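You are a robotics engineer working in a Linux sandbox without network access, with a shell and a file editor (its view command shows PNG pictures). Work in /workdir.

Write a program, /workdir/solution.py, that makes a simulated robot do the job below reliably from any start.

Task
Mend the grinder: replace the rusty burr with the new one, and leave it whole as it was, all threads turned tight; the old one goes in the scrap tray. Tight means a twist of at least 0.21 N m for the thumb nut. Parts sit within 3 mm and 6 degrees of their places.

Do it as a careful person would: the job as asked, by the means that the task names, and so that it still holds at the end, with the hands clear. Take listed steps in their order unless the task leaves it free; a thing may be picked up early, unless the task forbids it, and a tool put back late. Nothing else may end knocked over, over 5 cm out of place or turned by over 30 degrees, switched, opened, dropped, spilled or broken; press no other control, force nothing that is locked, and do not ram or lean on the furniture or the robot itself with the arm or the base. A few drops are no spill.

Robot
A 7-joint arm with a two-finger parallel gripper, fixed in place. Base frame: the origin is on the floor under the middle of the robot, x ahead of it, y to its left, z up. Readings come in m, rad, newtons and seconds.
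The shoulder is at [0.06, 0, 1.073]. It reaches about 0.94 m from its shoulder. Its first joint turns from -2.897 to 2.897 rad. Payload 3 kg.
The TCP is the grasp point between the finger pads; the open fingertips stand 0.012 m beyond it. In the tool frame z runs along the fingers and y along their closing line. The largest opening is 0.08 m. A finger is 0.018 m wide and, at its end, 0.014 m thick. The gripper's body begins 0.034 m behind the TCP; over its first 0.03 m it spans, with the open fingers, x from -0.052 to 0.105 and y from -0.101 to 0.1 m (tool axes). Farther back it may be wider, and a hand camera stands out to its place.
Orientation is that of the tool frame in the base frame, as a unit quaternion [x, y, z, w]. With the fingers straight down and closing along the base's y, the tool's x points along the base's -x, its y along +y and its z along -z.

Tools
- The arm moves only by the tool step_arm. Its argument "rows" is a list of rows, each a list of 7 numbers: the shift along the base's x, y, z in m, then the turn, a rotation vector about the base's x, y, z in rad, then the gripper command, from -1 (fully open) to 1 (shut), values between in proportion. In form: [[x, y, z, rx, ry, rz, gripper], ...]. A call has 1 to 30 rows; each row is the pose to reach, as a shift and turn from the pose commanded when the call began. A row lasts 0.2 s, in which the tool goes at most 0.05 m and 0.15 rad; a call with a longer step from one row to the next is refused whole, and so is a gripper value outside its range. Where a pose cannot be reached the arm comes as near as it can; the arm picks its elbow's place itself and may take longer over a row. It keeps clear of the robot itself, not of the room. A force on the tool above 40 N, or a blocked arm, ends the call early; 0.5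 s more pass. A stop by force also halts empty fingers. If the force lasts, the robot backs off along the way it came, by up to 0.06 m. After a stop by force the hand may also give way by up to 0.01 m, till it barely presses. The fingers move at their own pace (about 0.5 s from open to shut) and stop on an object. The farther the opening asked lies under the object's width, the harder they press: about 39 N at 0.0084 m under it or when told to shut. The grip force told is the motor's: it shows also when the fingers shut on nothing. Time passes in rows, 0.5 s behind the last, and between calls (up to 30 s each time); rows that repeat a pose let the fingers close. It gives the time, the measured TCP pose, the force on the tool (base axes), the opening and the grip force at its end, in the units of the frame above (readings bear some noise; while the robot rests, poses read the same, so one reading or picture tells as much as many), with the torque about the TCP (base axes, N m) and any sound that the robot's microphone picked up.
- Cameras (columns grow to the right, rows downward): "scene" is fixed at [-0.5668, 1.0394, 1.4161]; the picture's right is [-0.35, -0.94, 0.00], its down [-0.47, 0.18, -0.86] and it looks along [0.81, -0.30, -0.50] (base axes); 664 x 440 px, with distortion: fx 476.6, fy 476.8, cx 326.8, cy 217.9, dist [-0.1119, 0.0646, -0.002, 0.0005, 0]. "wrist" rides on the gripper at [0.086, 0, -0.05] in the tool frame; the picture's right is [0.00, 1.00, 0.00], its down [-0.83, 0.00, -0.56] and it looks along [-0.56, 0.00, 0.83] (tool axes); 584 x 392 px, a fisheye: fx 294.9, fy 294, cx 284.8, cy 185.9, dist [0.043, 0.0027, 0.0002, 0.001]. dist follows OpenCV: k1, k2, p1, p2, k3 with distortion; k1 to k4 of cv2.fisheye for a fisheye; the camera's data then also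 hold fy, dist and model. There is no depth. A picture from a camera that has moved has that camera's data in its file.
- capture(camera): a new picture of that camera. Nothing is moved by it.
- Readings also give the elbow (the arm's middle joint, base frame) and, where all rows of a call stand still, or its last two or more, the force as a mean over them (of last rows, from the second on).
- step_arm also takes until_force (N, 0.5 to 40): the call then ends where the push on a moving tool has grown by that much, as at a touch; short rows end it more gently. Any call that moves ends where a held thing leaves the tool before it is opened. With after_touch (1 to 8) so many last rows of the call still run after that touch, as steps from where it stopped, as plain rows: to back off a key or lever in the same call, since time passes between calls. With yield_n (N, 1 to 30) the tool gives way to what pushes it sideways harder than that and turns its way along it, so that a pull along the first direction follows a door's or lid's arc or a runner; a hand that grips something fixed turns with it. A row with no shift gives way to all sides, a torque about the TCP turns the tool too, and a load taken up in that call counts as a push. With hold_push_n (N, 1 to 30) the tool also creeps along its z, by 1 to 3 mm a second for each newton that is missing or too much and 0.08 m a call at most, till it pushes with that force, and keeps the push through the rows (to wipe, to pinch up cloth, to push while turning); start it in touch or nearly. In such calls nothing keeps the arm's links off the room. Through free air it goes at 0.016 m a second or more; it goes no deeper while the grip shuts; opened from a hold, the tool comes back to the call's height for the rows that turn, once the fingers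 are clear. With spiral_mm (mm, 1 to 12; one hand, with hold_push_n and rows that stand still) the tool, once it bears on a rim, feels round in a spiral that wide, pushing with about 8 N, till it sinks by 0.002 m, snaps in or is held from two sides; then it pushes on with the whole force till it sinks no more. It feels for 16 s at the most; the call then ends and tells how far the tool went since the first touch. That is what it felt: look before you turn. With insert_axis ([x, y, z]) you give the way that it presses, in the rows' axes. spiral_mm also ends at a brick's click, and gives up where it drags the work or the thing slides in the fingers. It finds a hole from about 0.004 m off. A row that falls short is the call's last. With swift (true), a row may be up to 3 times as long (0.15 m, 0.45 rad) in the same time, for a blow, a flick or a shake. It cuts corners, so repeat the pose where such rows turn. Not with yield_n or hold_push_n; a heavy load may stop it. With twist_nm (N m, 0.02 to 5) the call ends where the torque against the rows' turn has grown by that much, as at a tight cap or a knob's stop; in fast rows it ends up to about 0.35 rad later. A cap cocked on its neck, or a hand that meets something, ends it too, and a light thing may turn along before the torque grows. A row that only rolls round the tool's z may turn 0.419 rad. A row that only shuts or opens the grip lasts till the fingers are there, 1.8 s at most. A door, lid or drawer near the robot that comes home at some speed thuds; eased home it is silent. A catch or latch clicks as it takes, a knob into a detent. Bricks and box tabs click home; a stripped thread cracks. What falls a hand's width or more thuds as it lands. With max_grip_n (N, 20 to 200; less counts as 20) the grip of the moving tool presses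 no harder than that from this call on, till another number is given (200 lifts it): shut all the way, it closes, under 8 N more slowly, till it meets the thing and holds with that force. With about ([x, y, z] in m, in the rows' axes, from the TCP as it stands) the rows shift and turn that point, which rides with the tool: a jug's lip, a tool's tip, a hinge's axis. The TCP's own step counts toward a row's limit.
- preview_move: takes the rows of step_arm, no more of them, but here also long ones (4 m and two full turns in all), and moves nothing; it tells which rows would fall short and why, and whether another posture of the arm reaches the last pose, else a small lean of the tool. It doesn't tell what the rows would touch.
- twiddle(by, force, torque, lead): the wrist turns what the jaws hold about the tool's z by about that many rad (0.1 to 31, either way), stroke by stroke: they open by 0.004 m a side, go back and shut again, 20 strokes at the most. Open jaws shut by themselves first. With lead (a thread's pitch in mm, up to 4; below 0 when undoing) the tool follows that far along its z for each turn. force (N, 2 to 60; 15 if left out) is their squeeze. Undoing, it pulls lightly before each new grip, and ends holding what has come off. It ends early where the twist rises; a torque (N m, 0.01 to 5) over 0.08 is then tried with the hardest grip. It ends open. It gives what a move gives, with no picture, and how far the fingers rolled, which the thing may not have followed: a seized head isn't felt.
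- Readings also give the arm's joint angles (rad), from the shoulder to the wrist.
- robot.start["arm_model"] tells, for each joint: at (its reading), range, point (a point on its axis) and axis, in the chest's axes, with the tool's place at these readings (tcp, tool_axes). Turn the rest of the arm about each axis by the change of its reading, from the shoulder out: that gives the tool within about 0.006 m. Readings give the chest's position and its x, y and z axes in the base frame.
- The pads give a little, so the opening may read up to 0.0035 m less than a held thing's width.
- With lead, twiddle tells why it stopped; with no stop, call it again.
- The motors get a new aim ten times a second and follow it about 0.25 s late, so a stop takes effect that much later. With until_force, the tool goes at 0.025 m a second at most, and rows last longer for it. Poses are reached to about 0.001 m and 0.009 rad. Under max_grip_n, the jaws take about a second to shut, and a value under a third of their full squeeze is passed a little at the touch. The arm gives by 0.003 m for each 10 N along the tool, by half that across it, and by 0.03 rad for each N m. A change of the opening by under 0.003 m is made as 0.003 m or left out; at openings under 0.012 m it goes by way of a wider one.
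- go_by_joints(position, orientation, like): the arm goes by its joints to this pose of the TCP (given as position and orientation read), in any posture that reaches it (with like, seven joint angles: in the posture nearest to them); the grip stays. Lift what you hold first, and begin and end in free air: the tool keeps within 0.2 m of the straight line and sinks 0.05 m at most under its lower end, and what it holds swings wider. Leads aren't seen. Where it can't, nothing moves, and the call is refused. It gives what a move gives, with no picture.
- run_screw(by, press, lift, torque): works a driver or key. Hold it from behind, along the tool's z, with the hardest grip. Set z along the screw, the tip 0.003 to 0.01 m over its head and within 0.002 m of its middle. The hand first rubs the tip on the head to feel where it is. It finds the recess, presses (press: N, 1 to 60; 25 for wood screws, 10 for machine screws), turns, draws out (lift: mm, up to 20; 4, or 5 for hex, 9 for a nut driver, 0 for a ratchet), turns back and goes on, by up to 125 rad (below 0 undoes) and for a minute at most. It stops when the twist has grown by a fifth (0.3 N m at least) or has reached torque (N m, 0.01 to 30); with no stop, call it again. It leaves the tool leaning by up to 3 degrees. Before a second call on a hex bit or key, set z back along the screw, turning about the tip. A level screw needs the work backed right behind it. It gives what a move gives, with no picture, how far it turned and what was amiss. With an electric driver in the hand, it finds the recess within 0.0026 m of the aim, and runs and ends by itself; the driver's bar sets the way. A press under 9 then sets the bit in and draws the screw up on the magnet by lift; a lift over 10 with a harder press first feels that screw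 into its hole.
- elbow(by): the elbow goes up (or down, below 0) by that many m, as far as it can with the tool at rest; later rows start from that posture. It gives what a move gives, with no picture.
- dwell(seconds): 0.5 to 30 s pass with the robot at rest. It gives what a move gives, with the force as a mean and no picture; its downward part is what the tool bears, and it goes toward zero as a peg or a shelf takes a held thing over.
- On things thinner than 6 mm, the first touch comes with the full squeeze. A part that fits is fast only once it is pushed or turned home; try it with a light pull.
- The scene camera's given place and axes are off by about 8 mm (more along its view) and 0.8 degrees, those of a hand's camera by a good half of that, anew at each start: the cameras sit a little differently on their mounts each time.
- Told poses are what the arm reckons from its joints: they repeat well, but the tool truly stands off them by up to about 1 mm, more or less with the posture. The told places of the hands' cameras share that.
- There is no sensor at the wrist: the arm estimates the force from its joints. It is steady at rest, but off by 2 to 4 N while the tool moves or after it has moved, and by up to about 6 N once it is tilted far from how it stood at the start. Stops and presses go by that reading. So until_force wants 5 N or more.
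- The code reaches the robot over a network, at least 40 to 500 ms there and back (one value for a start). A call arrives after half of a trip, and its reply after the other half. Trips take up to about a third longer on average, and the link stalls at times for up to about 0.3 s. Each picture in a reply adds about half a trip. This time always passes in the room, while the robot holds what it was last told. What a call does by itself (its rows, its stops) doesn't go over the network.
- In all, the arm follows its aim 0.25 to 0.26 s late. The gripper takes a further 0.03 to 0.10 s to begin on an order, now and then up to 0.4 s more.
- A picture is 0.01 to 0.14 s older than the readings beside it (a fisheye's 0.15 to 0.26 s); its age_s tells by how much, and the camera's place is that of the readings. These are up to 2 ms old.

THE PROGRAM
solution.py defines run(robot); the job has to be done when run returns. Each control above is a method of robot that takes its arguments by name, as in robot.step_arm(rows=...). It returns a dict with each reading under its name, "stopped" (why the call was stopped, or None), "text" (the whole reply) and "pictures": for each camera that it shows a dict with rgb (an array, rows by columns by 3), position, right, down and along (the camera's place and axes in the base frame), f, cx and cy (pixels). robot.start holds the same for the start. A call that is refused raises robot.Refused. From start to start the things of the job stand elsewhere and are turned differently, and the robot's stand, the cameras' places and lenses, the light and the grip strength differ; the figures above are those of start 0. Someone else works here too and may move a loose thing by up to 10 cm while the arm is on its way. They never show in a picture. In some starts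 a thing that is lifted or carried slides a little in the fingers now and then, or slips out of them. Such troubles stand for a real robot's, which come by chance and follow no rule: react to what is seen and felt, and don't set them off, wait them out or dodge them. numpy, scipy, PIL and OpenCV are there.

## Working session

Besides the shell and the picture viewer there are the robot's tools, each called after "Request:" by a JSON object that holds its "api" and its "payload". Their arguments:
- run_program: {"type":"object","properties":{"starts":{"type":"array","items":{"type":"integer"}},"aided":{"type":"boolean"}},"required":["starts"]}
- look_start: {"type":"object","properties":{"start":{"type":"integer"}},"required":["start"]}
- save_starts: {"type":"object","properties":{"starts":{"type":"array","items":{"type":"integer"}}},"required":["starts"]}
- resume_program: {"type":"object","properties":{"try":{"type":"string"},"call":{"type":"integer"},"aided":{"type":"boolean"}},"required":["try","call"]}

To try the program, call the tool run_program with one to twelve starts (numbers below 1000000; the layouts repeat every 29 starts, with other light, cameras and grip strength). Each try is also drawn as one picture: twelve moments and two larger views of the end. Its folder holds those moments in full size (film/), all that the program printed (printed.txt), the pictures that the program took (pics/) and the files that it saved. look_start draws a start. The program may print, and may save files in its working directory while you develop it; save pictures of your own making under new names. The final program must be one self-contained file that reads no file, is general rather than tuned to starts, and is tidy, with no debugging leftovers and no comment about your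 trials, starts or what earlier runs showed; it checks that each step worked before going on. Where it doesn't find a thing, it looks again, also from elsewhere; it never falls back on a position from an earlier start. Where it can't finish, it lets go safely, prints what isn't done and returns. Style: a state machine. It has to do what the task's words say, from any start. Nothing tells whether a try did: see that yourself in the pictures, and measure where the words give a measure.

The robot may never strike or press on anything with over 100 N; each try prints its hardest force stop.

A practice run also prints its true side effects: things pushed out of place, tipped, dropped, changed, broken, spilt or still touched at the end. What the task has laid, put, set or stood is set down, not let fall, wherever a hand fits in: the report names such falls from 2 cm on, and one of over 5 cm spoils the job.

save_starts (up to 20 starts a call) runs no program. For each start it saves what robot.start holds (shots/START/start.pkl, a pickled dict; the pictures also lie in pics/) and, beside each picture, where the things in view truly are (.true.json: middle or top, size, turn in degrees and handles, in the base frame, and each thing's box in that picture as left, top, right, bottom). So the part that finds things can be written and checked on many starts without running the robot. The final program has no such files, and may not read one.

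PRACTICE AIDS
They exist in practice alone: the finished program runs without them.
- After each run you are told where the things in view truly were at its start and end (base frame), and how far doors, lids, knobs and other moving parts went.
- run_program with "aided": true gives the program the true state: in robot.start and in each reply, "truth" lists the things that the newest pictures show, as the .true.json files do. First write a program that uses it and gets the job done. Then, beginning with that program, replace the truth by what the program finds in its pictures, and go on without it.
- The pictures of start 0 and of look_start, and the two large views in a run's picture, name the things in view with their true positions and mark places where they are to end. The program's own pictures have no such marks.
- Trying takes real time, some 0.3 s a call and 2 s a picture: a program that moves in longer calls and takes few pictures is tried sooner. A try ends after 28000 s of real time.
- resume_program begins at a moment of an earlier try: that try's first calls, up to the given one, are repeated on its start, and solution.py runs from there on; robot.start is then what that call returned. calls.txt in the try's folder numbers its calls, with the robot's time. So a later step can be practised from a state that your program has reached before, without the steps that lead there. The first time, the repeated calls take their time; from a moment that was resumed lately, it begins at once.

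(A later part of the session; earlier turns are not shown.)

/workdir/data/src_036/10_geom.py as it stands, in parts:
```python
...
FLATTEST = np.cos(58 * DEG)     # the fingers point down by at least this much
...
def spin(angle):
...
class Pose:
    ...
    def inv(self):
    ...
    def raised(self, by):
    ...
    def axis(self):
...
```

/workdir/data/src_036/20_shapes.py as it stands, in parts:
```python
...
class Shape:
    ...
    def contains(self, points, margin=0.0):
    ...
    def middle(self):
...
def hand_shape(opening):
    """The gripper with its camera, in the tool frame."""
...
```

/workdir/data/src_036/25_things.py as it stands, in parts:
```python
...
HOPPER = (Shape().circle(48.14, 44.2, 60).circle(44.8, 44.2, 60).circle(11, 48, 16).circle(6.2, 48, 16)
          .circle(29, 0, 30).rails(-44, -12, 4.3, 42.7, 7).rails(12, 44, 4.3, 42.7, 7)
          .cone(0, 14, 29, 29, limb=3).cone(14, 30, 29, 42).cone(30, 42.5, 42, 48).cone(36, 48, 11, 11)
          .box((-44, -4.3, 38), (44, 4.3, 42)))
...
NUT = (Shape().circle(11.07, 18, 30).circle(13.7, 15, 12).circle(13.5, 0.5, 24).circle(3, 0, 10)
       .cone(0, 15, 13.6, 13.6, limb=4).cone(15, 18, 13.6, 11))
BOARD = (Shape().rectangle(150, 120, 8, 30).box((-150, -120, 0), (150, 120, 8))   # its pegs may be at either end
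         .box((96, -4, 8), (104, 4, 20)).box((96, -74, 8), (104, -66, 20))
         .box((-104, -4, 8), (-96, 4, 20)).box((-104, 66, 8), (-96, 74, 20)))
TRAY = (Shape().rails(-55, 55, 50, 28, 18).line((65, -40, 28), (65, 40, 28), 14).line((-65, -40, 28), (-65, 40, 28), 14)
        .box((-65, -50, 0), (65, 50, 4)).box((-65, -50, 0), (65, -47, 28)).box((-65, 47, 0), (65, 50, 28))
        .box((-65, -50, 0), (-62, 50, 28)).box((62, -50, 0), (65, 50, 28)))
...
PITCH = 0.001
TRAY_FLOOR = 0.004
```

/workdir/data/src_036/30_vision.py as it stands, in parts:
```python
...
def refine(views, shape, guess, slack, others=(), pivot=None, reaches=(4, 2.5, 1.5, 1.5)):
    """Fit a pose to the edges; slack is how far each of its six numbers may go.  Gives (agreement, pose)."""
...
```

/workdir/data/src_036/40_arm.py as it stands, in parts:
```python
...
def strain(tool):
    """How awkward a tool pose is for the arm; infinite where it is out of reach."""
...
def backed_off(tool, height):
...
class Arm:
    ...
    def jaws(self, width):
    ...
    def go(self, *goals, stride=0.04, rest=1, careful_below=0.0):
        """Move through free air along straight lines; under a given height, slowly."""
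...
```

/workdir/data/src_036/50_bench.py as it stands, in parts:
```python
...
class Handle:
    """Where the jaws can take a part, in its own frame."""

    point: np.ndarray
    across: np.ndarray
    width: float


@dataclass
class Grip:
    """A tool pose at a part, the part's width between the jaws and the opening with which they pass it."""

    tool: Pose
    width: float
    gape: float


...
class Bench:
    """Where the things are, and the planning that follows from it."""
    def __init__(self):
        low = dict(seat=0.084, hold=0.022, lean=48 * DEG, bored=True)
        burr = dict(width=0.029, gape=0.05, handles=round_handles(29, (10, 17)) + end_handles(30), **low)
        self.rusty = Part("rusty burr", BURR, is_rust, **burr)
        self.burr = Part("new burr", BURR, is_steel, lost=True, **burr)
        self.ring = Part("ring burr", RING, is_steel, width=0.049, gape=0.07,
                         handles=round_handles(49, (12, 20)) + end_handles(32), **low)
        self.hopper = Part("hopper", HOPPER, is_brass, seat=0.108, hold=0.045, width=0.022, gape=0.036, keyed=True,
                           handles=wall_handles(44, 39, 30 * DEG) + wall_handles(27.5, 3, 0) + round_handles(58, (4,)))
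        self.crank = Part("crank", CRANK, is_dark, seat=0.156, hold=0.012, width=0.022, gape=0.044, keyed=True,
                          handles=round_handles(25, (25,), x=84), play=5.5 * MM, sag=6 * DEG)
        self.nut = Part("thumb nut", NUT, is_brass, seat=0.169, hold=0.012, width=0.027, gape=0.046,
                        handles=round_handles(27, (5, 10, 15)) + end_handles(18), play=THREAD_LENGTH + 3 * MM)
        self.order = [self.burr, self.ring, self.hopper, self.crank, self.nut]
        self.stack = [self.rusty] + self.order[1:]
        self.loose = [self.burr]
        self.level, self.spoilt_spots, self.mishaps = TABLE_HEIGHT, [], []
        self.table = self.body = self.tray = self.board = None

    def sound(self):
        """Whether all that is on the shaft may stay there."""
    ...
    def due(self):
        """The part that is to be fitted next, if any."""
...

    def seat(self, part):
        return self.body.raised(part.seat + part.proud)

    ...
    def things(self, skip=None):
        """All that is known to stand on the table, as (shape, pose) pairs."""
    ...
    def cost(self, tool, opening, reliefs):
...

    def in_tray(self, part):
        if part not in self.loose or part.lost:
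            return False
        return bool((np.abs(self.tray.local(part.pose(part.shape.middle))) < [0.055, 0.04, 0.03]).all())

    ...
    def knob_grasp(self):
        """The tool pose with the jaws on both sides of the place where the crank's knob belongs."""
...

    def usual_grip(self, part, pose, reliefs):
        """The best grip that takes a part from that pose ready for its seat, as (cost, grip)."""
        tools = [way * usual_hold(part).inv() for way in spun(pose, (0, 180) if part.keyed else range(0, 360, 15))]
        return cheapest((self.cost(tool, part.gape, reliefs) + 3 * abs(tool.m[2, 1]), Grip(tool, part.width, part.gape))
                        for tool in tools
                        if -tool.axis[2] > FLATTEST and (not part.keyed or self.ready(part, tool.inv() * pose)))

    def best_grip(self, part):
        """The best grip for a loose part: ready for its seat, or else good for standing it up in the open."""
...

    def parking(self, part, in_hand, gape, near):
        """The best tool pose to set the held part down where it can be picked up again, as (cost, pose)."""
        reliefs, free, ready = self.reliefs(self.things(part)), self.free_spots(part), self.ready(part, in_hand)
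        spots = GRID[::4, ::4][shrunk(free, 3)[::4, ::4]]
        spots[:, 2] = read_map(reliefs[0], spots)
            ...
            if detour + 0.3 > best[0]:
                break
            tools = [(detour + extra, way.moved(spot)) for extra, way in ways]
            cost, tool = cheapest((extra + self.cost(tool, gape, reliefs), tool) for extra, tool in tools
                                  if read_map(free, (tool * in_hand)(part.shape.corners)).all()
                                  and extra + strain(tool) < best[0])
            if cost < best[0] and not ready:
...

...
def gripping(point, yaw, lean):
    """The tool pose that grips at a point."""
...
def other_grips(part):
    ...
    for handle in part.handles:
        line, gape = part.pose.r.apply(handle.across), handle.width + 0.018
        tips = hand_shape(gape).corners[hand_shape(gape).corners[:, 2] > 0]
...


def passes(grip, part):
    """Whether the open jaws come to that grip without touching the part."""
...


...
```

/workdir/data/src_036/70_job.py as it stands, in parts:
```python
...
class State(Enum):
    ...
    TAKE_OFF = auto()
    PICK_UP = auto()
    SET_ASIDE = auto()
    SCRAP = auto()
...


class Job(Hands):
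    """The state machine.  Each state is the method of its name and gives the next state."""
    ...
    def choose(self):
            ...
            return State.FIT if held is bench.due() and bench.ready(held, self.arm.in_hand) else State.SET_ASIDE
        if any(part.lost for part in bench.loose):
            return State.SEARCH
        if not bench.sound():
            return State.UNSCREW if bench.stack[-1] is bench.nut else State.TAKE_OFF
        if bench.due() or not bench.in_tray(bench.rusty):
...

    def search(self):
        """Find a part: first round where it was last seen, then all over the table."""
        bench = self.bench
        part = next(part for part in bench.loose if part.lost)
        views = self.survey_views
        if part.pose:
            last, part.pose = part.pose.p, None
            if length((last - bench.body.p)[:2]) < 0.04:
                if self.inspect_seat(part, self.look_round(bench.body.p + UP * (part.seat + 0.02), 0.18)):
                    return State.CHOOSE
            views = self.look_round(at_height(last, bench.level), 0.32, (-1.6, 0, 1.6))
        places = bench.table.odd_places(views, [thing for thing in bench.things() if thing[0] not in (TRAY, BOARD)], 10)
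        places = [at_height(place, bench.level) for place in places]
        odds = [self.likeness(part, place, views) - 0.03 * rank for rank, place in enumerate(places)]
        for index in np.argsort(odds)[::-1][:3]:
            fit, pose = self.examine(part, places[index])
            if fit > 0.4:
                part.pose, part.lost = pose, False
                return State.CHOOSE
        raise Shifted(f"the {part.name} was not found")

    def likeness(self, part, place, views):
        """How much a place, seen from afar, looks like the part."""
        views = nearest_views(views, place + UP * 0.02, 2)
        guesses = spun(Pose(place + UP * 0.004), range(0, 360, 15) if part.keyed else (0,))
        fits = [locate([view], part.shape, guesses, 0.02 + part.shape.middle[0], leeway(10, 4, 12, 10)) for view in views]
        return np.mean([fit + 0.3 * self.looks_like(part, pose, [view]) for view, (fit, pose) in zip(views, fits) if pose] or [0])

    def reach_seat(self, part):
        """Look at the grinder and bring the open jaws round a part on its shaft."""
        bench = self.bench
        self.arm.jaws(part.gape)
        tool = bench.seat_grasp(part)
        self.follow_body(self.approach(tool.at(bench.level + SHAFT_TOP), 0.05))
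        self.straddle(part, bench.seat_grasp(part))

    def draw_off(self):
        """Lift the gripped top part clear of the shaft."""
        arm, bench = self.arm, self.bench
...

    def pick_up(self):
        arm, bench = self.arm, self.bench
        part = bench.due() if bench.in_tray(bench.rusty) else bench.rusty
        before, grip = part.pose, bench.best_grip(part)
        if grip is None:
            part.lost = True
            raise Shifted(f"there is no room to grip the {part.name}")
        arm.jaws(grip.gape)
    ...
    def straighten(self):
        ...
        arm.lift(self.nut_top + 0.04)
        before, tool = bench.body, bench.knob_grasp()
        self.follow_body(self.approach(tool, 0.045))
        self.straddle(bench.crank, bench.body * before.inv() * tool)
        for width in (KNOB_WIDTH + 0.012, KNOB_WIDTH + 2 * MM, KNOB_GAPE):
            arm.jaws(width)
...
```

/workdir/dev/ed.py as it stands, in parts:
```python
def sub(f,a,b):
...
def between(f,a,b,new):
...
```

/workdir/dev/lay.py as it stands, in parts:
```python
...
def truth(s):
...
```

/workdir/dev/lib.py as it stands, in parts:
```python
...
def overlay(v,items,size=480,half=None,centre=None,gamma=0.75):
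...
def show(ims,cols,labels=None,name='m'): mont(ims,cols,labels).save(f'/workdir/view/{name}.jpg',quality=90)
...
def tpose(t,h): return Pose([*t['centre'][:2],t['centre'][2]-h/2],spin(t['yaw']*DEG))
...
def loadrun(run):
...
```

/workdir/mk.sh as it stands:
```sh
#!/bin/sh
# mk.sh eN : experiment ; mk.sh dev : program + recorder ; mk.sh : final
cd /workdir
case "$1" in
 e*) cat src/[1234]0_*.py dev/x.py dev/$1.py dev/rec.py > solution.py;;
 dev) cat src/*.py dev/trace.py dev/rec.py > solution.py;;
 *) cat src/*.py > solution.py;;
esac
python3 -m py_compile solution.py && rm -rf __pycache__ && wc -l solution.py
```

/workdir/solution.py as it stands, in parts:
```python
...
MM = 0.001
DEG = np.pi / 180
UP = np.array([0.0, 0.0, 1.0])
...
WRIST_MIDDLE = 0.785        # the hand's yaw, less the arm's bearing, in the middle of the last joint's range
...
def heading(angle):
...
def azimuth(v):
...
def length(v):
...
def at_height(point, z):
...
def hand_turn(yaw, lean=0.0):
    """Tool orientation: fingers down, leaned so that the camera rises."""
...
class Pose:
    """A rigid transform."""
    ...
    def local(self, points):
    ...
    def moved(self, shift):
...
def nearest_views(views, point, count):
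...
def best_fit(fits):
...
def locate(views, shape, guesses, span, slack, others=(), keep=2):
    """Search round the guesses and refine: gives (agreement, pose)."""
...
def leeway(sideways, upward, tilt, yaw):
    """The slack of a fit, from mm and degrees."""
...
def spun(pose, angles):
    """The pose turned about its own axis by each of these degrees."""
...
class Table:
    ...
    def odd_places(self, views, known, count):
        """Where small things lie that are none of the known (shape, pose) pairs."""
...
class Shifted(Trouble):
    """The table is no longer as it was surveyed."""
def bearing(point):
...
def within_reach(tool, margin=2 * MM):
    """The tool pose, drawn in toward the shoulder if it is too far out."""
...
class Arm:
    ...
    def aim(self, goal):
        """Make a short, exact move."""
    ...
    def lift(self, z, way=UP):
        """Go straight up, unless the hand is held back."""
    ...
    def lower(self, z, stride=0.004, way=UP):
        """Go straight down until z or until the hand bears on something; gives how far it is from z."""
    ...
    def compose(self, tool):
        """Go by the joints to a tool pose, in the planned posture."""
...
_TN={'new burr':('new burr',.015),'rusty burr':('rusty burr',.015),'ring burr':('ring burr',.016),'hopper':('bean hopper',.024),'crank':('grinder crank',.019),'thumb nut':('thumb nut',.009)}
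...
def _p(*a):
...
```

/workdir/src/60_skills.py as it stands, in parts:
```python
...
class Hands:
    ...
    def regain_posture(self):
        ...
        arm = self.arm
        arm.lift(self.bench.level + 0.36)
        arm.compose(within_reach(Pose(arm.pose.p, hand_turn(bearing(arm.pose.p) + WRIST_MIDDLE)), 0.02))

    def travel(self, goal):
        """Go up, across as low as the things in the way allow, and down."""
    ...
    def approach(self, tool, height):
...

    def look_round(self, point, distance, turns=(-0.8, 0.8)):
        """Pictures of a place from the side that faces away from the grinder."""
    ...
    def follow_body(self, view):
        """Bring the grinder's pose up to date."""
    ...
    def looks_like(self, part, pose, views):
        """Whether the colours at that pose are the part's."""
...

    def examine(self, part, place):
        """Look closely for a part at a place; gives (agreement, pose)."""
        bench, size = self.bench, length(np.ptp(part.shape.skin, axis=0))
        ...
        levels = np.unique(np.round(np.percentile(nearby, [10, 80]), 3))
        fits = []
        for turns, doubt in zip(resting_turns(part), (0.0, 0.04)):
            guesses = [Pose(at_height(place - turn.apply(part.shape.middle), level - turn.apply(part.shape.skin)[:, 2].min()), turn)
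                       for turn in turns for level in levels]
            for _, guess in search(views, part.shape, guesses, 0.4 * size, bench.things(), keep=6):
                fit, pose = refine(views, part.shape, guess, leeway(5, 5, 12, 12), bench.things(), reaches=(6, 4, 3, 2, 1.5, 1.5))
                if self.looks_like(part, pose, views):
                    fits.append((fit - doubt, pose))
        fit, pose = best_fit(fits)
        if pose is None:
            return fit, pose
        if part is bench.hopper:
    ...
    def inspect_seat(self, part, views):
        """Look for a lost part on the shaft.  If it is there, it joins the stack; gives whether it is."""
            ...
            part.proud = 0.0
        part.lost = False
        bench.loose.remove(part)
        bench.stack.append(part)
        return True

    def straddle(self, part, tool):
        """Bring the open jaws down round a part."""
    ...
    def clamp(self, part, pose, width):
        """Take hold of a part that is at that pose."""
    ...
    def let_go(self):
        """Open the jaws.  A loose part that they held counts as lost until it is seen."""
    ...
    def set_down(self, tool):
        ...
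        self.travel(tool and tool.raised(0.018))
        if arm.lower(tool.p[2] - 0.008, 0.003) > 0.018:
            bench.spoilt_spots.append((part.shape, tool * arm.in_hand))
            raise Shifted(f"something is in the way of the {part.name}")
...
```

```bash
cd /workdir && cat src/20_shapes.py && python3 - <<'E'
import sys; sys.path.insert(0,'dev')
from ed import *
J='src/70_job.py'; S='src/60_skills.py'; B='src/50_bench.py'
sub(B,'''        self.table = self.body = self.tray = self.board = None
''','''        self.table = self.body = self.tray = self.board = None
        self.stray = None       # a part that has fallen on or against the grinder
''')
sub(B,'''    def seat(self, part):
''','''    def uncover(self, part):
        """Have the hopper taken off to get at a part; gives whether it is still on."""
        if self.hopper in self.stack:
            self.stray, self.hopper.amiss = part, True
        return self.hopper in self.stack

    def covered(self, part):
        return part is self.stray and self.hopper.amiss

    def missing(self):
        """The part that is to be looked for, if any."""
        return next((part for part in self.loose if part.lost and not self.covered(part)), None)

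    def seat(self, part):
''')
sub(B,'''    def in_tray(self, part):
''','''    def possible(self, part, pose):
        """Whether the part can be at that pose without being inside something else."""
        skin = pose(part.shape.skin)
        return not any(shape.contains(place.local(skin), -4 * MM).any() for shape, place in self.things(part))

    def in_tray(self, part):
''')
sub(J,'''        if any(part.lost for part in bench.loose):
            return State.SEARCH
''','''        if bench.missing():
            return State.SEARCH
        if bench.stray and not bench.covered(bench.stray):
            return State.PICK_UP
''')
between(J,'    def search(self):','    def likeness(','''    def search(self):
        """Find a part: first round where it was last seen, then all over the table."""
        bench, views, part = self.bench, self.survey_views, self.bench.missing()
        away = length((part.pose.p - bench.body.p)[:2]) if part.pose else np.inf
        if away < 0.04 and self.inspect_seat(part, self.look_round(bench.body.p + UP * (part.seat + 0.02), 0.18)):
            return State.CHOOSE
        if part.pose:
            views = self.look_round(at_height(part.pose.p, bench.level), 0.32, (-1.6, 0, 1.6))
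        places, fits = self.likely_places(part, views), []
        for place in places + list(bench.body(TOP_PLATE) if away < 0.1 else []):
            fits.append(self.examine(part, place))
            if fits[-1][0] > 0.5:
                break
        fit, pose = best_fit(fits)
        if fit > 0.4:
            part.pose, part.lost = pose, False
            if pose(part.shape.corners)[:, 2].min() > bench.level + 0.05:
                bench.stray = part
        elif away > 0.1 or not bench.uncover(part):
            part.pose = None
            raise Shifted(f"the {part.name} was not found")
        return State.CHOOSE

''')
between(J,'    def likeness(','    def reach_seat(','')
sub(S,'''    def examine(self, part, place):
''','''    def likeness(self, part, place, views):
        """How much a place, seen from afar, looks like the part."""
        views = nearest_views(views, place + UP * 0.02, 2)
        guesses = spun(Pose(place + UP * 0.004), range(0, 360, 15) if part.keyed else (0,))
        fits = [locate([view], part.shape, guesses, 0.02 + part.shape.middle[0], leeway(10, 4, 12, 10)) for view in views]
        return np.mean([fit + 0.3 * self.looks_like(part, pose, [view]) for view, (fit, pose) in zip(views, fits) if pose] or [0])

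    def likely_places(self, part, views):
        """The three places on the table that look most like the part."""
        bench = self.bench
        places = bench.table.odd_places(views, [thing for thing in bench.things() if thing[0] not in (TRAY, BOARD)], 10)
        places = [at_height(place, bench.level) for place in places]
        odds = [self.likeness(part, place, views) - 0.03 * rank for rank, place in enumerate(places)]
        return [places[index] for index in np.argsort(odds)[::-1][:3]]

    def examine(self, part, place):
''')
sub(S,'guesses, 0.4 * size, bench.things(), keep=6):','guesses, max(0.4 * size, 0.028), bench.things(), keep=6):')
sub(S,'''                if self.looks_like(part, pose, views):
                    fits''','''                if bench.possible(part, pose) and self.looks_like(part, pose, views):
                    fits''')
sub(J,'''        part = bench.due() if bench.in_tray(bench.rusty) else bench.rusty
        before, grip = part.pose, bench.best_grip(part)
        if grip is None:
            part.lost = True
''','''        part = bench.stray or (bench.due() if bench.in_tray(bench.rusty) else bench.rusty)
        before, grip = part.pose, bench.best_grip(part)
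        if grip is None:
            part.lost = True
            bench.uncover(part)
''')
sub(J,'''        bench.loose.remove(part)
        part.lost = False
        return State.CHOOSE
''','''        bench.taken_up(part)
        return State.CHOOSE
''')
sub(S,'''        part.lost = False
        bench.loose.remove(part)
        bench.stack.append(part)
''','''        bench.taken_up(part)
        bench.stack.append(part)
''')
sub(B,'''    def seat(self, part):
''','''    def taken_up(self, part):
        """Note that a part no longer lies about."""
        self.loose.remove(part)
        part.lost = False
        if part is self.stray:
            self.stray = None

    def seat(self, part):
''')
sub(S,'''        if arm.lower(tool.p[2] - 0.008, 0.003) > 0.018:
            bench''','''        short = arm.lower(tool.p[2] - 0.008, 0.003)
        if short < 2 * MM:
            arm.lower(tool.p[2] - 0.018, 0.002)
        elif short > 0.018:
            bench''')
sub(S,'''        arm.lift(self.bench.level + 0.36)
        arm.compose(within_reach(Pose(arm.pose.p, hand_turn(bearing(arm.pose.p) + WRIST_MIDDLE)), 0.02))
''','''        arm.lift(self.bench.level + 0.36)
        arm.compose(within_reach(Pose(arm.pose.p, hand_turn(bearing(arm.pose.p) + WRIST_MIDDLE)), 0.06))
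''')
sub('src/25_things.py','''KNOB = ''','''TOP_PLATE = np.array([(x, y, 0.081) for x in (-0.03, 0.03) for y in (-0.03, 0.03)])     # the middles of its quarters
KNOB = ''')
E
cat > dev/put.py <<'E'


# ---- dev: set a part down on an awkward place of the grinder, and forget where
_rng=np.random.default_rng()
_aside=Job.set_aside
def _awkward(s):
    arm,b=s.arm,s.bench; part=arm.held
    if part.name not in _PUT: return _aside(s)
    lo,hi=_PUT.pop(part.name); d=_rng.uniform(lo,hi)*1e-3
    a=azimuth(-arm.pose.axis)+_rng.uniform(-.8,.8) if part.lean else b.body.yaw+_rng.choice([-1,1])*_rng.uniform(.8,2.4)
    z=arm.pose.p[2]; arm.aim(arm.pose.moved(d*heading(a))); arm.lower(b.level+.02); s.let_go(); arm.lift(z+.02)
    _p('PUT',part.name,d,a/DEG,arm.robot.truth.get(_TN[part.name][0])['centre'])
    return State.CHOOSE
Job.set_aside=_awkward
_tight=Job.tighten
Job.tighten=lambda s: State.FINISH
E
./mk.sh dev && cat dev/put.py >> solution.py && echo "_PUT={'thumb nut':(24,30),'rusty burr':(44,52)}" >> solution.py
```

```text
# ------------------------------------------------------------------ shapes

class Shape:
    """Edges and solids of a thing.  Sizes are given in mm from its foot."""

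    def __init__(self):
        self.points = np.zeros((0, 3))
        self.tangents = np.zeros((0, 3))
        self.boxes, self.cones, self.limbs, self.balls = [], [], [], []

    def _edge(self, points, tangents):
        self.points = np.vstack([self.points, points * MM])
        self.tangents = np.vstack([self.tangents, tangents])
        return self

    def circle(self, radius, z, count, x=0.0):
        a = (np.arange(count) + 0.5) * 2 * np.pi / count
        c, s = np.cos(a), np.sin(a)
        return self._edge(np.c_[x + radius * c, radius * s, z + 0 * a], np.c_[-s, c, 0 * a])

    def line(self, start, end, count):
        way = np.subtract(end, start, dtype=float)
        along = (np.arange(count)[:, None] + 1) / (count + 1)
        return self._edge(start + along * way, np.tile(way / length(way), (count, 1)))

    def rails(self, x0, x1, half, z, count):
        return self.line((x0, -half, z), (x1, -half, z), count).line((x1, half, z), (x0, half, z), count)

    def rectangle(self, half_x, half_y, z, count):
        self.rails(-half_x, half_x, half_y, z, count)
        self.line((half_x, -half_y, z), (half_x, half_y, z), count)
        return self.line((-half_x, half_y, z), (-half_x, -half_y, z), count)

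    def box(self, low, high):
        self.boxes.append((np.array(low) * MM, np.array(high) * MM))
        return self

    def cone(self, z0, z1, r0, r1, x=0.0, limb=0, bore=(0, 0)):
        """A solid of revolution; limb is the number of edge points on each flank."""
        self.cones.append(np.array([z0, z1, r0, r1, x, *bore]) * MM)
        self.limbs.append(limb)
        return self

    def ball(self, radius, x, z):
        """The outline of a ball."""
        self.balls.append((np.array([x, 0, z]) * MM, radius * MM))
        return self

    def joined(self, other, lift):
        """A new shape: this one with the other standing lift (m) above its foot."""
        both = Shape()
        both.points = np.vstack([self.points, other.points + UP * lift])
        both.tangents = np.vstack([self.tangents, other.tangents])
        both.boxes = self.boxes + [(a + UP * lift, b + UP * lift) for a, b in other.boxes]
        both.cones = self.cones + [c + [lift, lift, 0, 0, 0, 0, 0] for c in other.cones]
        both.limbs = self.limbs + other.limbs
        both.balls = self.balls + [(centre + UP * lift, radius) for centre, radius in other.balls]
        return both

    def contains(self, points, margin=0.0):
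        x, y, z = points[..., 0], points[..., 1], points[..., 2]
        hit = np.zeros(x.shape, bool)
        for low, high in self.boxes:
            a, b = low - margin, high + margin
            hit |= (x > a[0]) & (x < b[0]) & (y > a[1]) & (y < b[1]) & (z > a[2]) & (z < b[2])
        for z0, z1, r0, r1, cx, b0, b1 in self.cones:
            share, out = np.clip((z - z0) / (z1 - z0), 0, 1), np.hypot(x - cx, y)
            hit |= ((z > z0 - margin) & (z < z1 + margin)
                    & (out < r0 + (r1 - r0) * share + margin) & (out >= b0 + (b1 - b0) * share - margin))
        return hit

    @cached_property
    def solids(self):
        """For each solid, points spread over its surface."""
        clouds, gap = [], 9 * MM
        for low, high in self.boxes:
            axes = [np.linspace(a, b, int((b - a) / gap) + 2) for a, b in zip(low, high)]
            grid = np.stack(np.meshgrid(*axes), -1).reshape(-1, 3)
            clouds.append(grid[((grid == low) | (grid == high)).any(1)])
        for z0, z1, r0, r1, cx, *_ in self.cones:
            a, t = np.meshgrid(np.linspace(0, 2 * np.pi, 4 * int(3 + 1.2 * max(r0, r1) / gap), endpoint=False),
                               np.linspace(0, 1, int((z1 - z0) / gap) + 2))
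            r = r0 + t * (r1 - r0)
            clouds.append(np.stack([cx + r * np.cos(a), r * np.sin(a), z0 + t * (z1 - z0)], -1).reshape(-1, 3))
        return clouds

    @cached_property
    def skin(self):
        return np.vstack(self.solids)

    @cached_property
    def corners(self):
        return self.skin[ConvexHull(self.skin).vertices]

    @cached_property
    def middle(self):
        return (self.skin.min(0) + self.skin.max(0)) / 2

    def outline(self, eye):
        """Edge points and tangents, with the flanks as they are seen from eye."""
        points, tangents = [self.points], [self.tangents]
        for (z0, z1, r0, r1, cx, *_), count in zip(self.cones, self.limbs):
            away = np.hypot(eye[0] - cx, eye[1])
            cosine = (r0 + (r1 - r0) * (eye[2] - z0) / (z1 - z0)) / max(away, 1e-9)
            if count == 0 or abs(cosine) > 0.7:
                continue
            for side in (-1, 1):
                out = heading(np.arctan2(eye[1], eye[0] - cx) + side * np.arccos(cosine))
                start, way = out * r0 + [cx, 0, z0], out * (r1 - r0) + UP * (z1 - z0)
                points.append(start + (np.arange(count)[:, None] + 0.5) / count * way)
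                tangents.append(np.tile(way / length(way), (count, 1)))
        for centre, radius in self.balls:
            away = length(eye - centre)
            rim = Shape().circle(np.sqrt(max(1 - (radius / away) ** 2, 0)) * radius / MM, radius ** 2 / away / MM, 30)
            facing = Pose(centre, Rot.from_euler("ZY", [azimuth(eye - centre), np.arccos((eye - centre)[2] / away)]))
            points.append(facing(rim.points))
            tangents.append(facing.r.apply(rim.tangents))
        return np.vstack(points), np.vstack(tangents)


@lru_cache(maxsize=32)
def hand_shape(opening):
    """The gripper with its camera, in the tool frame."""
    half = opening / 2 / MM
    shape = (Shape().box((-22, -102, -60), (22, 102, -35)).box((-30, -102, -105), (30, 102, -60))
             .box((-53, -16, -95), (-22, 16, -55)).box((88, -14, -85), (112, 14, -50))
             .cone(-260, -105, 55, 46))
    for side in (-1, 1):
        for inner, outer, z0, z1, width in ((0, 15, -10, 12, 10), (5, 21, -20, -10, 10), (10, 27, -35, -20, 11)):
            y = sorted([side * (half + inner), side * (half + outer)])
            shape.box((-width, y[0], z0), (width, y[1], z1))
    return shape


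1936 solution.py
```

Request:
{"api": "run_program", "payload": {"starts": [89,90], "aided": true}}

```text
start 89: the program ran to its end; ended at 637 s after 354 calls; force stops 0; side effects: none; picture: runs/039_start89/film.png
truly, at the start (base frame, m): hand grinder body middle [0.372, 0.536, 0.81], turned -34.0 degrees; new burr middle [0.486, 0.611, 0.735], turned 92.0 degrees; ring burr middle [0.372, 0.536, 0.82], turned -34.0 degrees; bean hopper middle [0.372, 0.536, 0.852], turned -34.0 degrees; grinder crank middle [0.408, 0.512, 0.895], turned -34.0 degrees; thumb nut middle [0.372, 0.536, 0.898], turned -34.0 degrees; mill scrap top [0.352, 0.752, 0.724], turned -31.0 degrees
truly, at the end (base frame, m): hand grinder body middle [0.373, 0.538, 0.81], turned -34.0 degrees; new burr middle [0.486, 0.611, 0.735], turned 92.0 degrees; ring burr middle [0.373, 0.538, 0.82], turned -35.0 degrees; bean hopper middle [0.373, 0.538, 0.852], turned -35.0 degrees; grinder crank middle [0.22, 0.656, 0.739], turned 158.0 degrees; thumb nut middle [0.358, 0.518, 0.868], turned 146.0 degrees; mill scrap top [0.352, 0.752, 0.724], turned -31.0 degrees
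take_off: the fingers met something on their way to the hopper
take_off: the fingers met something on their way to the hopper
take_off: the fingers met something on their way to the hopper
take_off: the fingers met something on their way to the hopper
take_off: the fingers met something on their way to the hopper
take_off: the fingers met something on their way to the hopper
take_off: the fingers met something on their way to the hopper
take_off: the fingers met something on their way to the hopper
take_off: the fingers met something on their way to the hopper
take_off: the fingers met something on their way to the hopper
take_off: the fingers met something on their way to the hopper
take_off: the fingers met something on their way to the hopper
take_off: the fingers met something on their way to the hopper
take_off: the fingers met something on their way to the hopper
take_off: the fingers met something on their way to the hopper
take_off: the fingers met something on their way to the hopper
take_off: the fingers met something on their way to the hopper
not done: fit the new burr, fit the ring burr, fit the hopper, fit the crank, fit the thumb nut, put the rusty burr in the scrap tray, tighten the thumb nut

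start 90: the program ran to its end; ended at 613 s after 347 calls; force stops 0; side effects: none; picture: runs/039_start90/film.png
truly, at the start (base frame, m): hand grinder body middle [0.387, 0.537, 0.81], turned -80.0 degrees; new burr middle [0.276, 0.44, 0.735], turned 42.0 degrees; ring burr middle [0.387, 0.537, 0.82], turned -80.0 degrees; bean hopper middle [0.387, 0.537, 0.852], turned -80.0 degrees; grinder crank middle [0.395, 0.494, 0.895], turned -80.0 degrees; thumb nut middle [0.387, 0.537, 0.898], turned -80.0 degrees; mill scrap top [0.24, 0.652, 0.724], turned -74.0 degrees
truly, at the end (base frame, m): hand grinder body middle [0.387, 0.536, 0.81], turned -79.0 degrees; new burr middle [0.276, 0.44, 0.735], turned 42.0 degrees; ring burr middle [0.387, 0.537, 0.82], turned -79.0 degrees; bean hopper middle [0.387, 0.537, 0.852], turned -80.0 degrees; grinder crank middle [0.423, 0.342, 0.739], turned -115.0 degrees; thumb nut middle [0.406, 0.546, 0.857], turned 127.0 degrees; rusty burr middle [0.387, 0.536, 0.819], turned -79.0 degrees; mill scrap top [0.24, 0.652, 0.724], turned -74.0 degrees
take_off: the fingers met something on their way to the hopper
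take_off: the fingers met something on their way to the hopper
take_off: the fingers met something on their way to the hopper
take_off: the fingers met something on their way to the hopper
take_off: the fingers met something on their way to the hopper
take_off: the fingers met something on their way to the hopper
take_off: the fingers met something on their way to the hopper
take_off: the fingers met something on their way to the hopper
take_off: the fingers met something on their way to the hopper
take_off: the fingers met something on their way to the hopper
take_off: the fingers met something on their way to the hopper
take_off: the fingers met something on their way to the hopper
take_off: the fingers met something on their way to the hopper
take_off: the fingers met something on their way to the hopper
take_off: the fingers met something on their way to the hopper
take_off: the fingers met something on their way to the hopper
take_off: the fingers met something on their way to the hopper
not done: fit the new burr, fit the ring burr, fit the hopper, fit the crank, fit the thumb nut, put the rusty burr in the scrap tray, tighten the thumb nut
```

```bash
cd /workdir && for r in 89 90; do sed -n '/PUT/,$p' runs/039_start$r/trace.txt | cut -c1-130 | head -12; done; python3 - <<'E'
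exec(open('/workdir/dev/lib.py').read())
ims=[];lab=[]
for r in('039_start89','039_start90'):
    V=loadrun(r); tr=open(f'runs/{r}/trace.txt').read()
    c=int(re.search(r'#(\d+) PUT',tr).group(1)); ks=[k for k in V if k>c]
    for k in ks[:2]+ks[-1:]:
        v=V[k]; ims.append(overlay(v,[(NUT,Pose((9,9,9)))],size=400,half=100,centre=v.truth['thumb nut']['centre'])); lab.append('%s %d t%s'%(r,k,v.truth['thumb nut']['tilt']))
show(ims,3,lab)
E
```

```text
#138 PUT thumb nut 0.02977252334413441 -127.00322843075901 [0.36, 0.515, 0.866]
#145 inspect_seat thumb nut False 0.29 amiss False [369.3 534.9 895.6] tilt 4.7 | err [ 9.3 19.9 29.6] tilt 43
#160 examine thumb nut 0.24 [ 75.6 501.4 738.4] tilt 73.3 | err [-284.4  -13.6 -127.6] tilt 43
#166 examine thumb nut 0.00 none
#173 examine thumb nut 0.00 none
#180 examine thumb nut 0.37 [331.6 526.  881.5] tilt 25.6 | err [-28.4  11.   15.5] tilt 43
#187 examine thumb nut 0.40 [345.8 551.  882.9] tilt 81.9 | err [-14.2  36.   16.9] tilt 43
#193 examine thumb nut 0.36 [382.3 500.2 883.7] tilt 23.2 | err [ 22.3 -14.8  17.7] tilt 43
#199 examine thumb nut 0.39 [407.7 539.5 882.6] tilt 92.1 | err [47.7 24.5 16.6] tilt 43
#199 search == done t 365
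#203 follow_body 0.68 [371.2 536.5 719.4] -34.0 | err [-0.8 -0.5 -0.6] -0.0
#212 follow_body 0.73 [372.5 537.2 719.4] -33.9 | err [-0.5 -0.8 -0.6] 0.1
#138 PUT thumb nut 0.02453451694892849 10.614275922622284 [0.406, 0.546, 0.857]
#145 inspect_seat thumb nut False 0.26 amiss False [389.1 533.9 896.2] tilt 5.3 | err [-16.9 -12.1  39.2] tilt 135
#160 examine thumb nut 0.23 [ 66.5 351.7 733.6] tilt 79.5 | err [-339.5 -194.3 -123.4] tilt 135
#166 examine thumb nut 0.00 none
#172 examine thumb nut 0.00 none
#179 examine thumb nut 0.27 [366.6 559.9 878.8] tilt 0.0 | err [-39.4  13.9  21.8] tilt 135
#185 examine thumb nut 0.38 [421.7 560.6 881.7] tilt 19.2 | err [15.7 14.6 24.7] tilt 135
#191 examine thumb nut 0.32 [364.  507.8 881.8] tilt 23.8 | err [-42.  -38.2  24.8] tilt 135
#197 examine thumb nut 0.35 [411.8 512.5 882.4] tilt 22.3 | err [  5.8 -33.5  25.4] tilt 135
#197 search == done t 342
#201 follow_body 0.76 [386.7 536.3 719.3] -79.1 | err [ 0.7  0.3 -0.7] -0.1
#207 follow_body 0.69 [387.1 536.1 719.3] -79.3 | err [ 1.1  0.1 -0.7] -0.3
```

View /workdir/view/m.jpg

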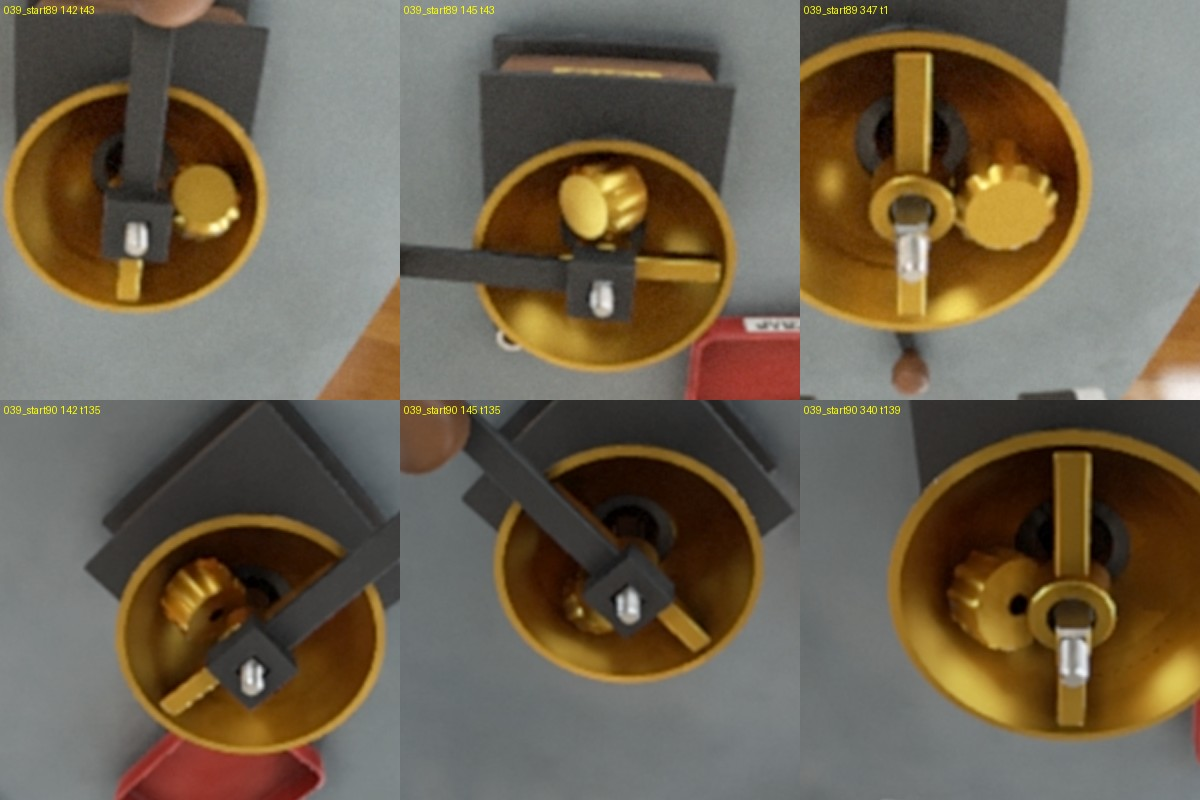

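```bash
cd /workdir && python3 - <<'E'
exec(open('/workdir/dev/lib.py').read())
for r in('039_start89','039_start90'):
    V=loadrun(r); tr=open(f'runs/{r}/trace.txt').read()
    c=int(re.search(r'#(\d+) PUT',tr).group(1)); ks=[k for k in V if k>c]
    for pair in (ks[:2],[k for k in ks if 174<k<=180],[k for k in ks if 186<k<=193][-2:]):
        vs=[V[k] for k in pair]; T=vs[0].truth; b=Bench(); b.body=tpose(T['hand grinder body'],.18); b.stack.pop()
        t=time.time()
        seat=b.seat(b.hopper)
        g=[pose*Pose((0.022,0,z),Rot.from_rotvec([0,tilt*DEG,0]))*Pose(-NUT.middle) for pose in spun(seat,range(0,360,20)) for z in(.029,.038) for tilt in(0,-45,135,45)]
        res=[]
        for _,q in search(vs,NUT,g,.006,b.things(b.hopper),keep=10):
            f,p=refine(vs,NUT,q,leeway(4,4,12,12),b.things(b.hopper),reaches=(6,4,3,2,1.5,1.5))
            res.append('%.2f/%.0f/%.0f'%(f,length(p(NUT.middle)-T['thumb nut']['centre'])*1e3,p.tilt/DEG))
        print(r,pair,res,'%.1fs'%(time.time()-t))
# no nut in the hopper
for r in('036_start87','036_start88','036_start9'):
    V=loadrun(r); tr=open(f'runs/{r}/trace.txt').read()
    c=int(re.search(r'#(\d+) inspect_seat crank',tr).group(1)); vs=[V[k] for k in [k for k in V if k<=c][-2:]]
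    T=vs[0].truth; b=Bench(); b.body=tpose(T['hand grinder body'],.18); b.stack.pop(); seat=b.seat(b.hopper)
    g=[pose*Pose((0.022,0,z),Rot.from_rotvec([0,tilt*DEG,0]))*Pose(-NUT.middle) for pose in spun(seat,range(0,360,20)) for z in(.029,.038) for tilt in(0,-45,135,45)]
    print(r,locate(vs,NUT,g,.006,leeway(4,4,12,12),b.things(b.hopper),keep=8)[0])
E
```

```text
039_start89 [142, 145] ['0.39/3/24', '0.36/2/21', '0.37/5/19', '0.39/2/35', '0.36/2/129', '0.35/5/8', '0.35/1/45', '0.35/2/47', '0.32/2/145', '0.45/3/39'] 1.0s
039_start89 [177, 180] ['0.40/5/48', '0.39/2/41', '0.36/19/136', '0.42/18/139', '0.35/11/44', '0.33/2/130', '0.32/29/136', '0.35/28/137', '0.42/12/133', '0.27/9/137'] 1.0s
039_start89 [190, 193] ['0.34/3/46', '0.33/1/128', '0.39/3/40', '0.41/4/47', '0.35/54/53', '0.37/2/51', '0.35/1/13', '0.34/2/9', '0.43/14/133', '0.35/28/47'] 0.9s
039_start90 [142, 145] ['0.45/2/134', '0.49/2/134', '0.42/7/132', '0.43/1/31', '0.35/3/7', '0.49/10/52', '0.44/3/41', '0.46/8/133', '0.45/4/32', '0.46/2/40'] 0.9s
039_start90 [175, 179] ['0.35/2/140', '0.44/1/133', '0.33/13/133', '0.36/5/44', '0.29/11/48', '0.37/45/142', '0.37/8/46', '0.33/10/49', '0.41/40/135', '0.31/17/46'] 0.9s
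039_start90 [188, 191] ['0.26/15/47', '0.43/29/120', '0.32/2/125', '0.42/51/132', '0.37/29/38', '0.22/15/144', '0.24/7/42', '0.28/19/128', '0.29/50/143', '0.29/41/138'] 1.0s
036_start87 0.4087170881422333
036_start88 0.36940793028294194
036_start9 0.29657806024191624
```

```bash
cd /workdir && python3 - <<'E'
import sys; sys.path.insert(0,'dev')
from ed import *
J='src/70_job.py'; S='src/60_skills.py'; B='src/50_bench.py'
sub(J,'''    PICK_UP = auto()
''','''    TIP_OUT = auto()
    PICK_UP = auto()
''')
sub(J,'''        if not bench.sound():
            return''','''        if bench.nut.lost and bench.stack[-1] is bench.hopper:
            return State.TIP_OUT
        if not bench.sound():
            return''')
sub(J,'''    def pick_up(self):
''','''    def tip_out(self):
        """The thumb nut may lie in the hopper: take that off by its rim and empty it just over the table."""
        arm, bench, hopper = self.arm, self.bench, self.bench.hopper
        grip = bench.rim_grip(-self.nut_side())
        arm.jaws(grip.gape)
        self.straddle(hopper, self.approach_grinder(grip.tool))
        self.clamp(hopper, bench.seat(hopper), grip.width)
        self.draw_off()
        tip = Pose(r=Rot.from_rotvec([-np.sign(arm.in_hand.axis[1]) * 86 * DEG, 0, 0]))
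        tool = bench.parking(hopper, arm.in_hand, self.gape, arm.pose.p, tip)[1]
        self.travel(tool and tool.raised(POURING_HEIGHT))
        bench.nut.pose = tool * arm.in_hand
        bench.spoilt_spots.append((HOPPER, bench.nut.pose))
        arm.go(tool.raised(POURING_HEIGHT) * tip, rest=2)
        arm.go(tool.raised(POURING_HEIGHT + 0.03) * tip, tool.raised(POURING_HEIGHT + 0.03))
        bench.stray = None
        return State.CHOOSE

    def pick_up(self):
''')
sub(J,'''        before, tool = bench.body, bench.knob_grasp()
        self.follow_body(self.approach(tool, 0.045))
        self.straddle(bench.crank, bench.body * before.inv() * tool)
''','''        self.straddle(bench.crank, self.approach_grinder(bench.knob_grasp()))
''')
sub(J,'''        places, fits = self.likely_places(part, views), []
        for place in places + list(bench.body(TOP_PLATE) if away < 0.1 else []):
            fits.append(self.examine(part, place))
            if fits[-1][0] > 0.5:
                break
        fit, pose = best_fit(fits)
        if fit > 0.4:
            part.pose, part.lost = pose, False
            if pose(part.shape.corners)[:, 2].min() > bench.level + 0.05:
                bench.stray = part
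''','''        fits = []
        for place in self.likely_places(part, views) + list(bench.body(TOP_PLATE) if away < 0.1 else []):
            fits.append(self.examine(part, place))
            if fits[-1][0] > 0.5:
                break
        fit, pose = best_fit(fits)
        on_grinder = pose and pose(part.shape.middle)[2] > bench.level + 0.07
        if fit > (0.48 if on_grinder else 0.4):
            part.pose, part.lost = pose, False
            bench.stray = part if on_grinder else bench.stray
''')
sub(S,'''    def look_round(self''','''    def approach_grinder(self, tool):
        """Go over a tool pose at the grinder and look; gives that pose, corrected."""
        before = self.bench.body
        self.follow_body(self.approach(tool, 0.05))
        return self.bench.body * before.inv() * tool

    def look_round(self''')
sub(S,'''    def straddle(self''','''    def nut_side(self):
        """On which side of the hopper's bridge (1 or -1) the thumb nut seems to lie."""
        bench, seat = self.bench, self.bench.seat(self.bench.hopper)
        guesses = [side * Pose((0.022, 0, z), Rot.from_rotvec([0, tilt * DEG, 0])) * Pose(-NUT.middle)
                   for side in spun(seat, range(0, 360, 20)) for z in (0.029, 0.038) for tilt in (-45, 0, 45, 135)]
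        views = self.look_round(seat(HOPPER.middle), 0.19)
        _, pose = locate(views, NUT, guesses, 6 * MM, leeway(4, 4, 12, 12), bench.things(bench.hopper), keep=8)
        return 1 if seat.local(pose(NUT.middle))[1] > 0 else -1

    def straddle(self''')
sub(B,'''    def usual_grip(self''','''    def rim_grip(self, side):
        """The grip at the seated hopper's rim, on one side (1 or -1) of its bridge."""
        handle = max(self.hopper.handles, key=lambda handle: side * handle.point[1])
        tools = [tool * gripping(0 * UP, 0.0, 0.0) for tool in handle.frames(self.seat(self.hopper))]
        return Grip(min(tools, key=self.effort), handle.width, handle.gape)

    def usual_grip(self''')
sub(B,'''    across: np.ndarray
    width: float
''','''    across: np.ndarray
    width: float

    @property
    def gape(self):
        return self.width + 0.018

    def frames(self, pose):
        """For a part at that pose, both poses at the handle whose y runs across it and whose x is level."""
        return [Pose(pose(self.point), Rot.from_euler("ZX", [azimuth(way) - np.pi / 2, np.arctan2(way[2], length(way[:2]))]))
                for way in pose.r.apply([self.across, -self.across])]
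''')
between(B,'''        line, gape = part.pose.r.apply''','def passes','''        hand = hand_shape(handle.gape).corners
        for frame in handle.frames(part.pose):
            for lean in np.array([-26, -14, 0, 20, 38, 52]) * DEG:
                tool = frame * gripping(0 * UP, 0.0, lean)
                rise = floor + 3 * MM - tool(hand[hand[:, 2] > 0])[:, 2].min()
                if -tool.axis[2] > FLATTEST and rise < 5 * MM:
                    yield Grip(backed_off(tool, max(rise, 0.0)), handle.width, handle.gape)


''')
sub(B,'''    def parking(self, part, in_hand, gape, near):
        """The best tool pose to set the held part down where it can be picked up again, as (cost, pose)."""''','''    def parking(self, part, in_hand, gape, near, tip=None):
        """The best tool pose to set the held part down where it can be picked up again, as (cost, pose).

        With tip, a turn in the tool frame, there is also room to pour over that place.
        """''')
sub(B,'''            tools = [(detour + extra, way.moved(spot)) for extra, way in ways]
''','''            tools = [(detour + extra, way.moved(spot)) for extra, way in ways]
            if tip:
                tools = [(extra + self.cost(tool.raised(POURING_HEIGHT) * tip, gape, reliefs), tool) for extra, tool in tools]
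''')
sub('src/25_things.py','''TRAY_FLOOR = 0.004
''','''TRAY_FLOOR = 0.004
POURING_HEIGHT = 0.06       # raised so far, a hopper that is tipped by its rim just clears the table
''')
exec(open('/workdir/dev/lib.py').read())
b=Bench(); b.body=Pose((.4,.5,.72),spin(-.6))
for s in(1,-1):
    g=b.rim_grip(s); ih=g.tool.inv()*b.seat(b.hopper)
    tip = Pose(r=Rot.from_rotvec([-np.sign(ih.axis[1]) * 86 * DEG, 0, 0]))
    print(b.body.local(g.tool.p)*1e3,g.tool.axis,strain(g.tool),(g.tool*tip).axis,(g.tool*tip*ih).tilt/DEG,((g.tool*tip*ih)(HOPPER.corners)[:,2].min()-b.seat(b.hopper).p[2])*1e3)
E
```

```text
[  0.   45.5 149.6] [-0.28 -0.41 -0.87] 0.32720132502422644 [-0.51 -0.74  0.44] 85.99999999999999 39.16708110878575
[ -0.  -45.5 149.6] [ 0.28  0.41 -0.87] 2.541170350831024 [0.51 0.74 0.44] 85.99999999999999 39.16708110878564
```

```bash
cd /workdir && sed -i 's/\[-np.sign(arm.in_hand.axis\[1\]) \* 86/[np.sign(arm.in_hand.axis[1]) * 86/' src/70_job.py && ./mk.sh dev && cat dev/put.py >> solution.py && echo "_PUT={'thumb nut':(24,30),'rusty burr':(44,52)}" >> solution.py
```

```text
1989 solution.py
```

Request:
{"api": "run_program", "payload": {"starts": [89,90], "aided": true}}

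```text
start 89: the program ran to its end; ended at 1024 s after 527 calls; force stops 0; side effects: none; picture: runs/040_start89/film.png
truly, at the start (base frame, m): hand grinder body middle [0.372, 0.536, 0.81], turned -34.0 degrees; new burr middle [0.486, 0.611, 0.735], turned 92.0 degrees; ring burr middle [0.372, 0.536, 0.82], turned -34.0 degrees; bean hopper middle [0.372, 0.536, 0.852], turned -34.0 degrees; grinder crank middle [0.408, 0.512, 0.895], turned -34.0 degrees; thumb nut middle [0.372, 0.536, 0.898], turned -34.0 degrees; mill scrap top [0.352, 0.752, 0.724], turned -31.0 degrees
truly, at the end (base frame, m): hand grinder body middle [0.372, 0.536, 0.81], turned -34.0 degrees; new burr middle [0.372, 0.537, 0.819], turned -118.0 degrees; ring burr middle [0.373, 0.537, 0.82], turned -36.0 degrees; bean hopper middle [0.372, 0.537, 0.852], turned -35.0 degrees; grinder crank middle [0.409, 0.511, 0.892], turned -34.0 degrees; thumb nut middle [0.372, 0.536, 0.904], turned 32.0 degrees; rusty burr middle [0.348, 0.752, 0.739], turned 46.0 degrees; mill scrap top [0.352, 0.752, 0.724], turned -31.0 degrees
pick_up: the thumb nut is not where it was
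the grinder is mended, and the rusty burr is in the scrap tray

start 90: the program ran to its end; ended at 1915 s after 945 calls; force stops 0; side effects: none; picture: runs/040_start90/film.png
truly, at the start (base frame, m): hand grinder body middle [0.387, 0.537, 0.81], turned -80.0 degrees; new burr middle [0.276, 0.44, 0.735], turned 42.0 degrees; ring burr middle [0.387, 0.537, 0.82], turned -80.0 degrees; bean hopper middle [0.387, 0.537, 0.852], turned -80.0 degrees; grinder crank middle [0.395, 0.494, 0.895], turned -80.0 degrees; thumb nut middle [0.387, 0.537, 0.898], turned -80.0 degrees; mill scrap top [0.24, 0.652, 0.724], turned -74.0 degrees
truly, at the end (base frame, m): hand grinder body middle [0.387, 0.536, 0.81], turned -79.0 degrees; new burr middle [0.386, 0.537, 0.819], turned -4.0 degrees; ring burr middle [0.387, 0.537, 0.82], turned -77.0 degrees; bean hopper middle [0.418, 0.2, 0.744], turned -38.0 degrees; grinder crank middle [0.423, 0.341, 0.739], turned -115.0 degrees; thumb nut middle [0.399, 0.185, 0.755], turned -143.0 degrees; rusty burr middle [0.237, 0.652, 0.739], turned -19.0 degrees; mill scrap top [0.24, 0.652, 0.724], turned -74.0 degrees; grinder parts board middle [0.659, 0.357, 0.73], turned -38.0 degrees
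search: the thumb nut was not found
pick_up: the fingers met something on their way to the hopper
pick_up: the fingers met something on their way to the hopper
pick_up: the fingers met something on their way to the hopper
pick_up: the fingers met something on their way to the hopper
pick_up: the fingers met something on their way to the hopper
pick_up: the fingers met something on their way to the hopper
pick_up: the fingers met something on their way to the hopper
pick_up: the fingers met something on their way to the hopper
pick_up: the fingers met something on their way to the hopper
pick_up: the fingers met something on their way to the hopper
pick_up: the fingers met something on their way to the hopper
pick_up: the fingers met something on their way to the hopper
pick_up: the fingers met something on their way to the hopper
pick_up: the fingers met something on their way to the hopper
pick_up: the fingers met something on their way to the hopper
pick_up: the fingers met something on their way to the hopper
not done: fit the hopper, fit the crank, fit the thumb nut, tighten the thumb nut
```

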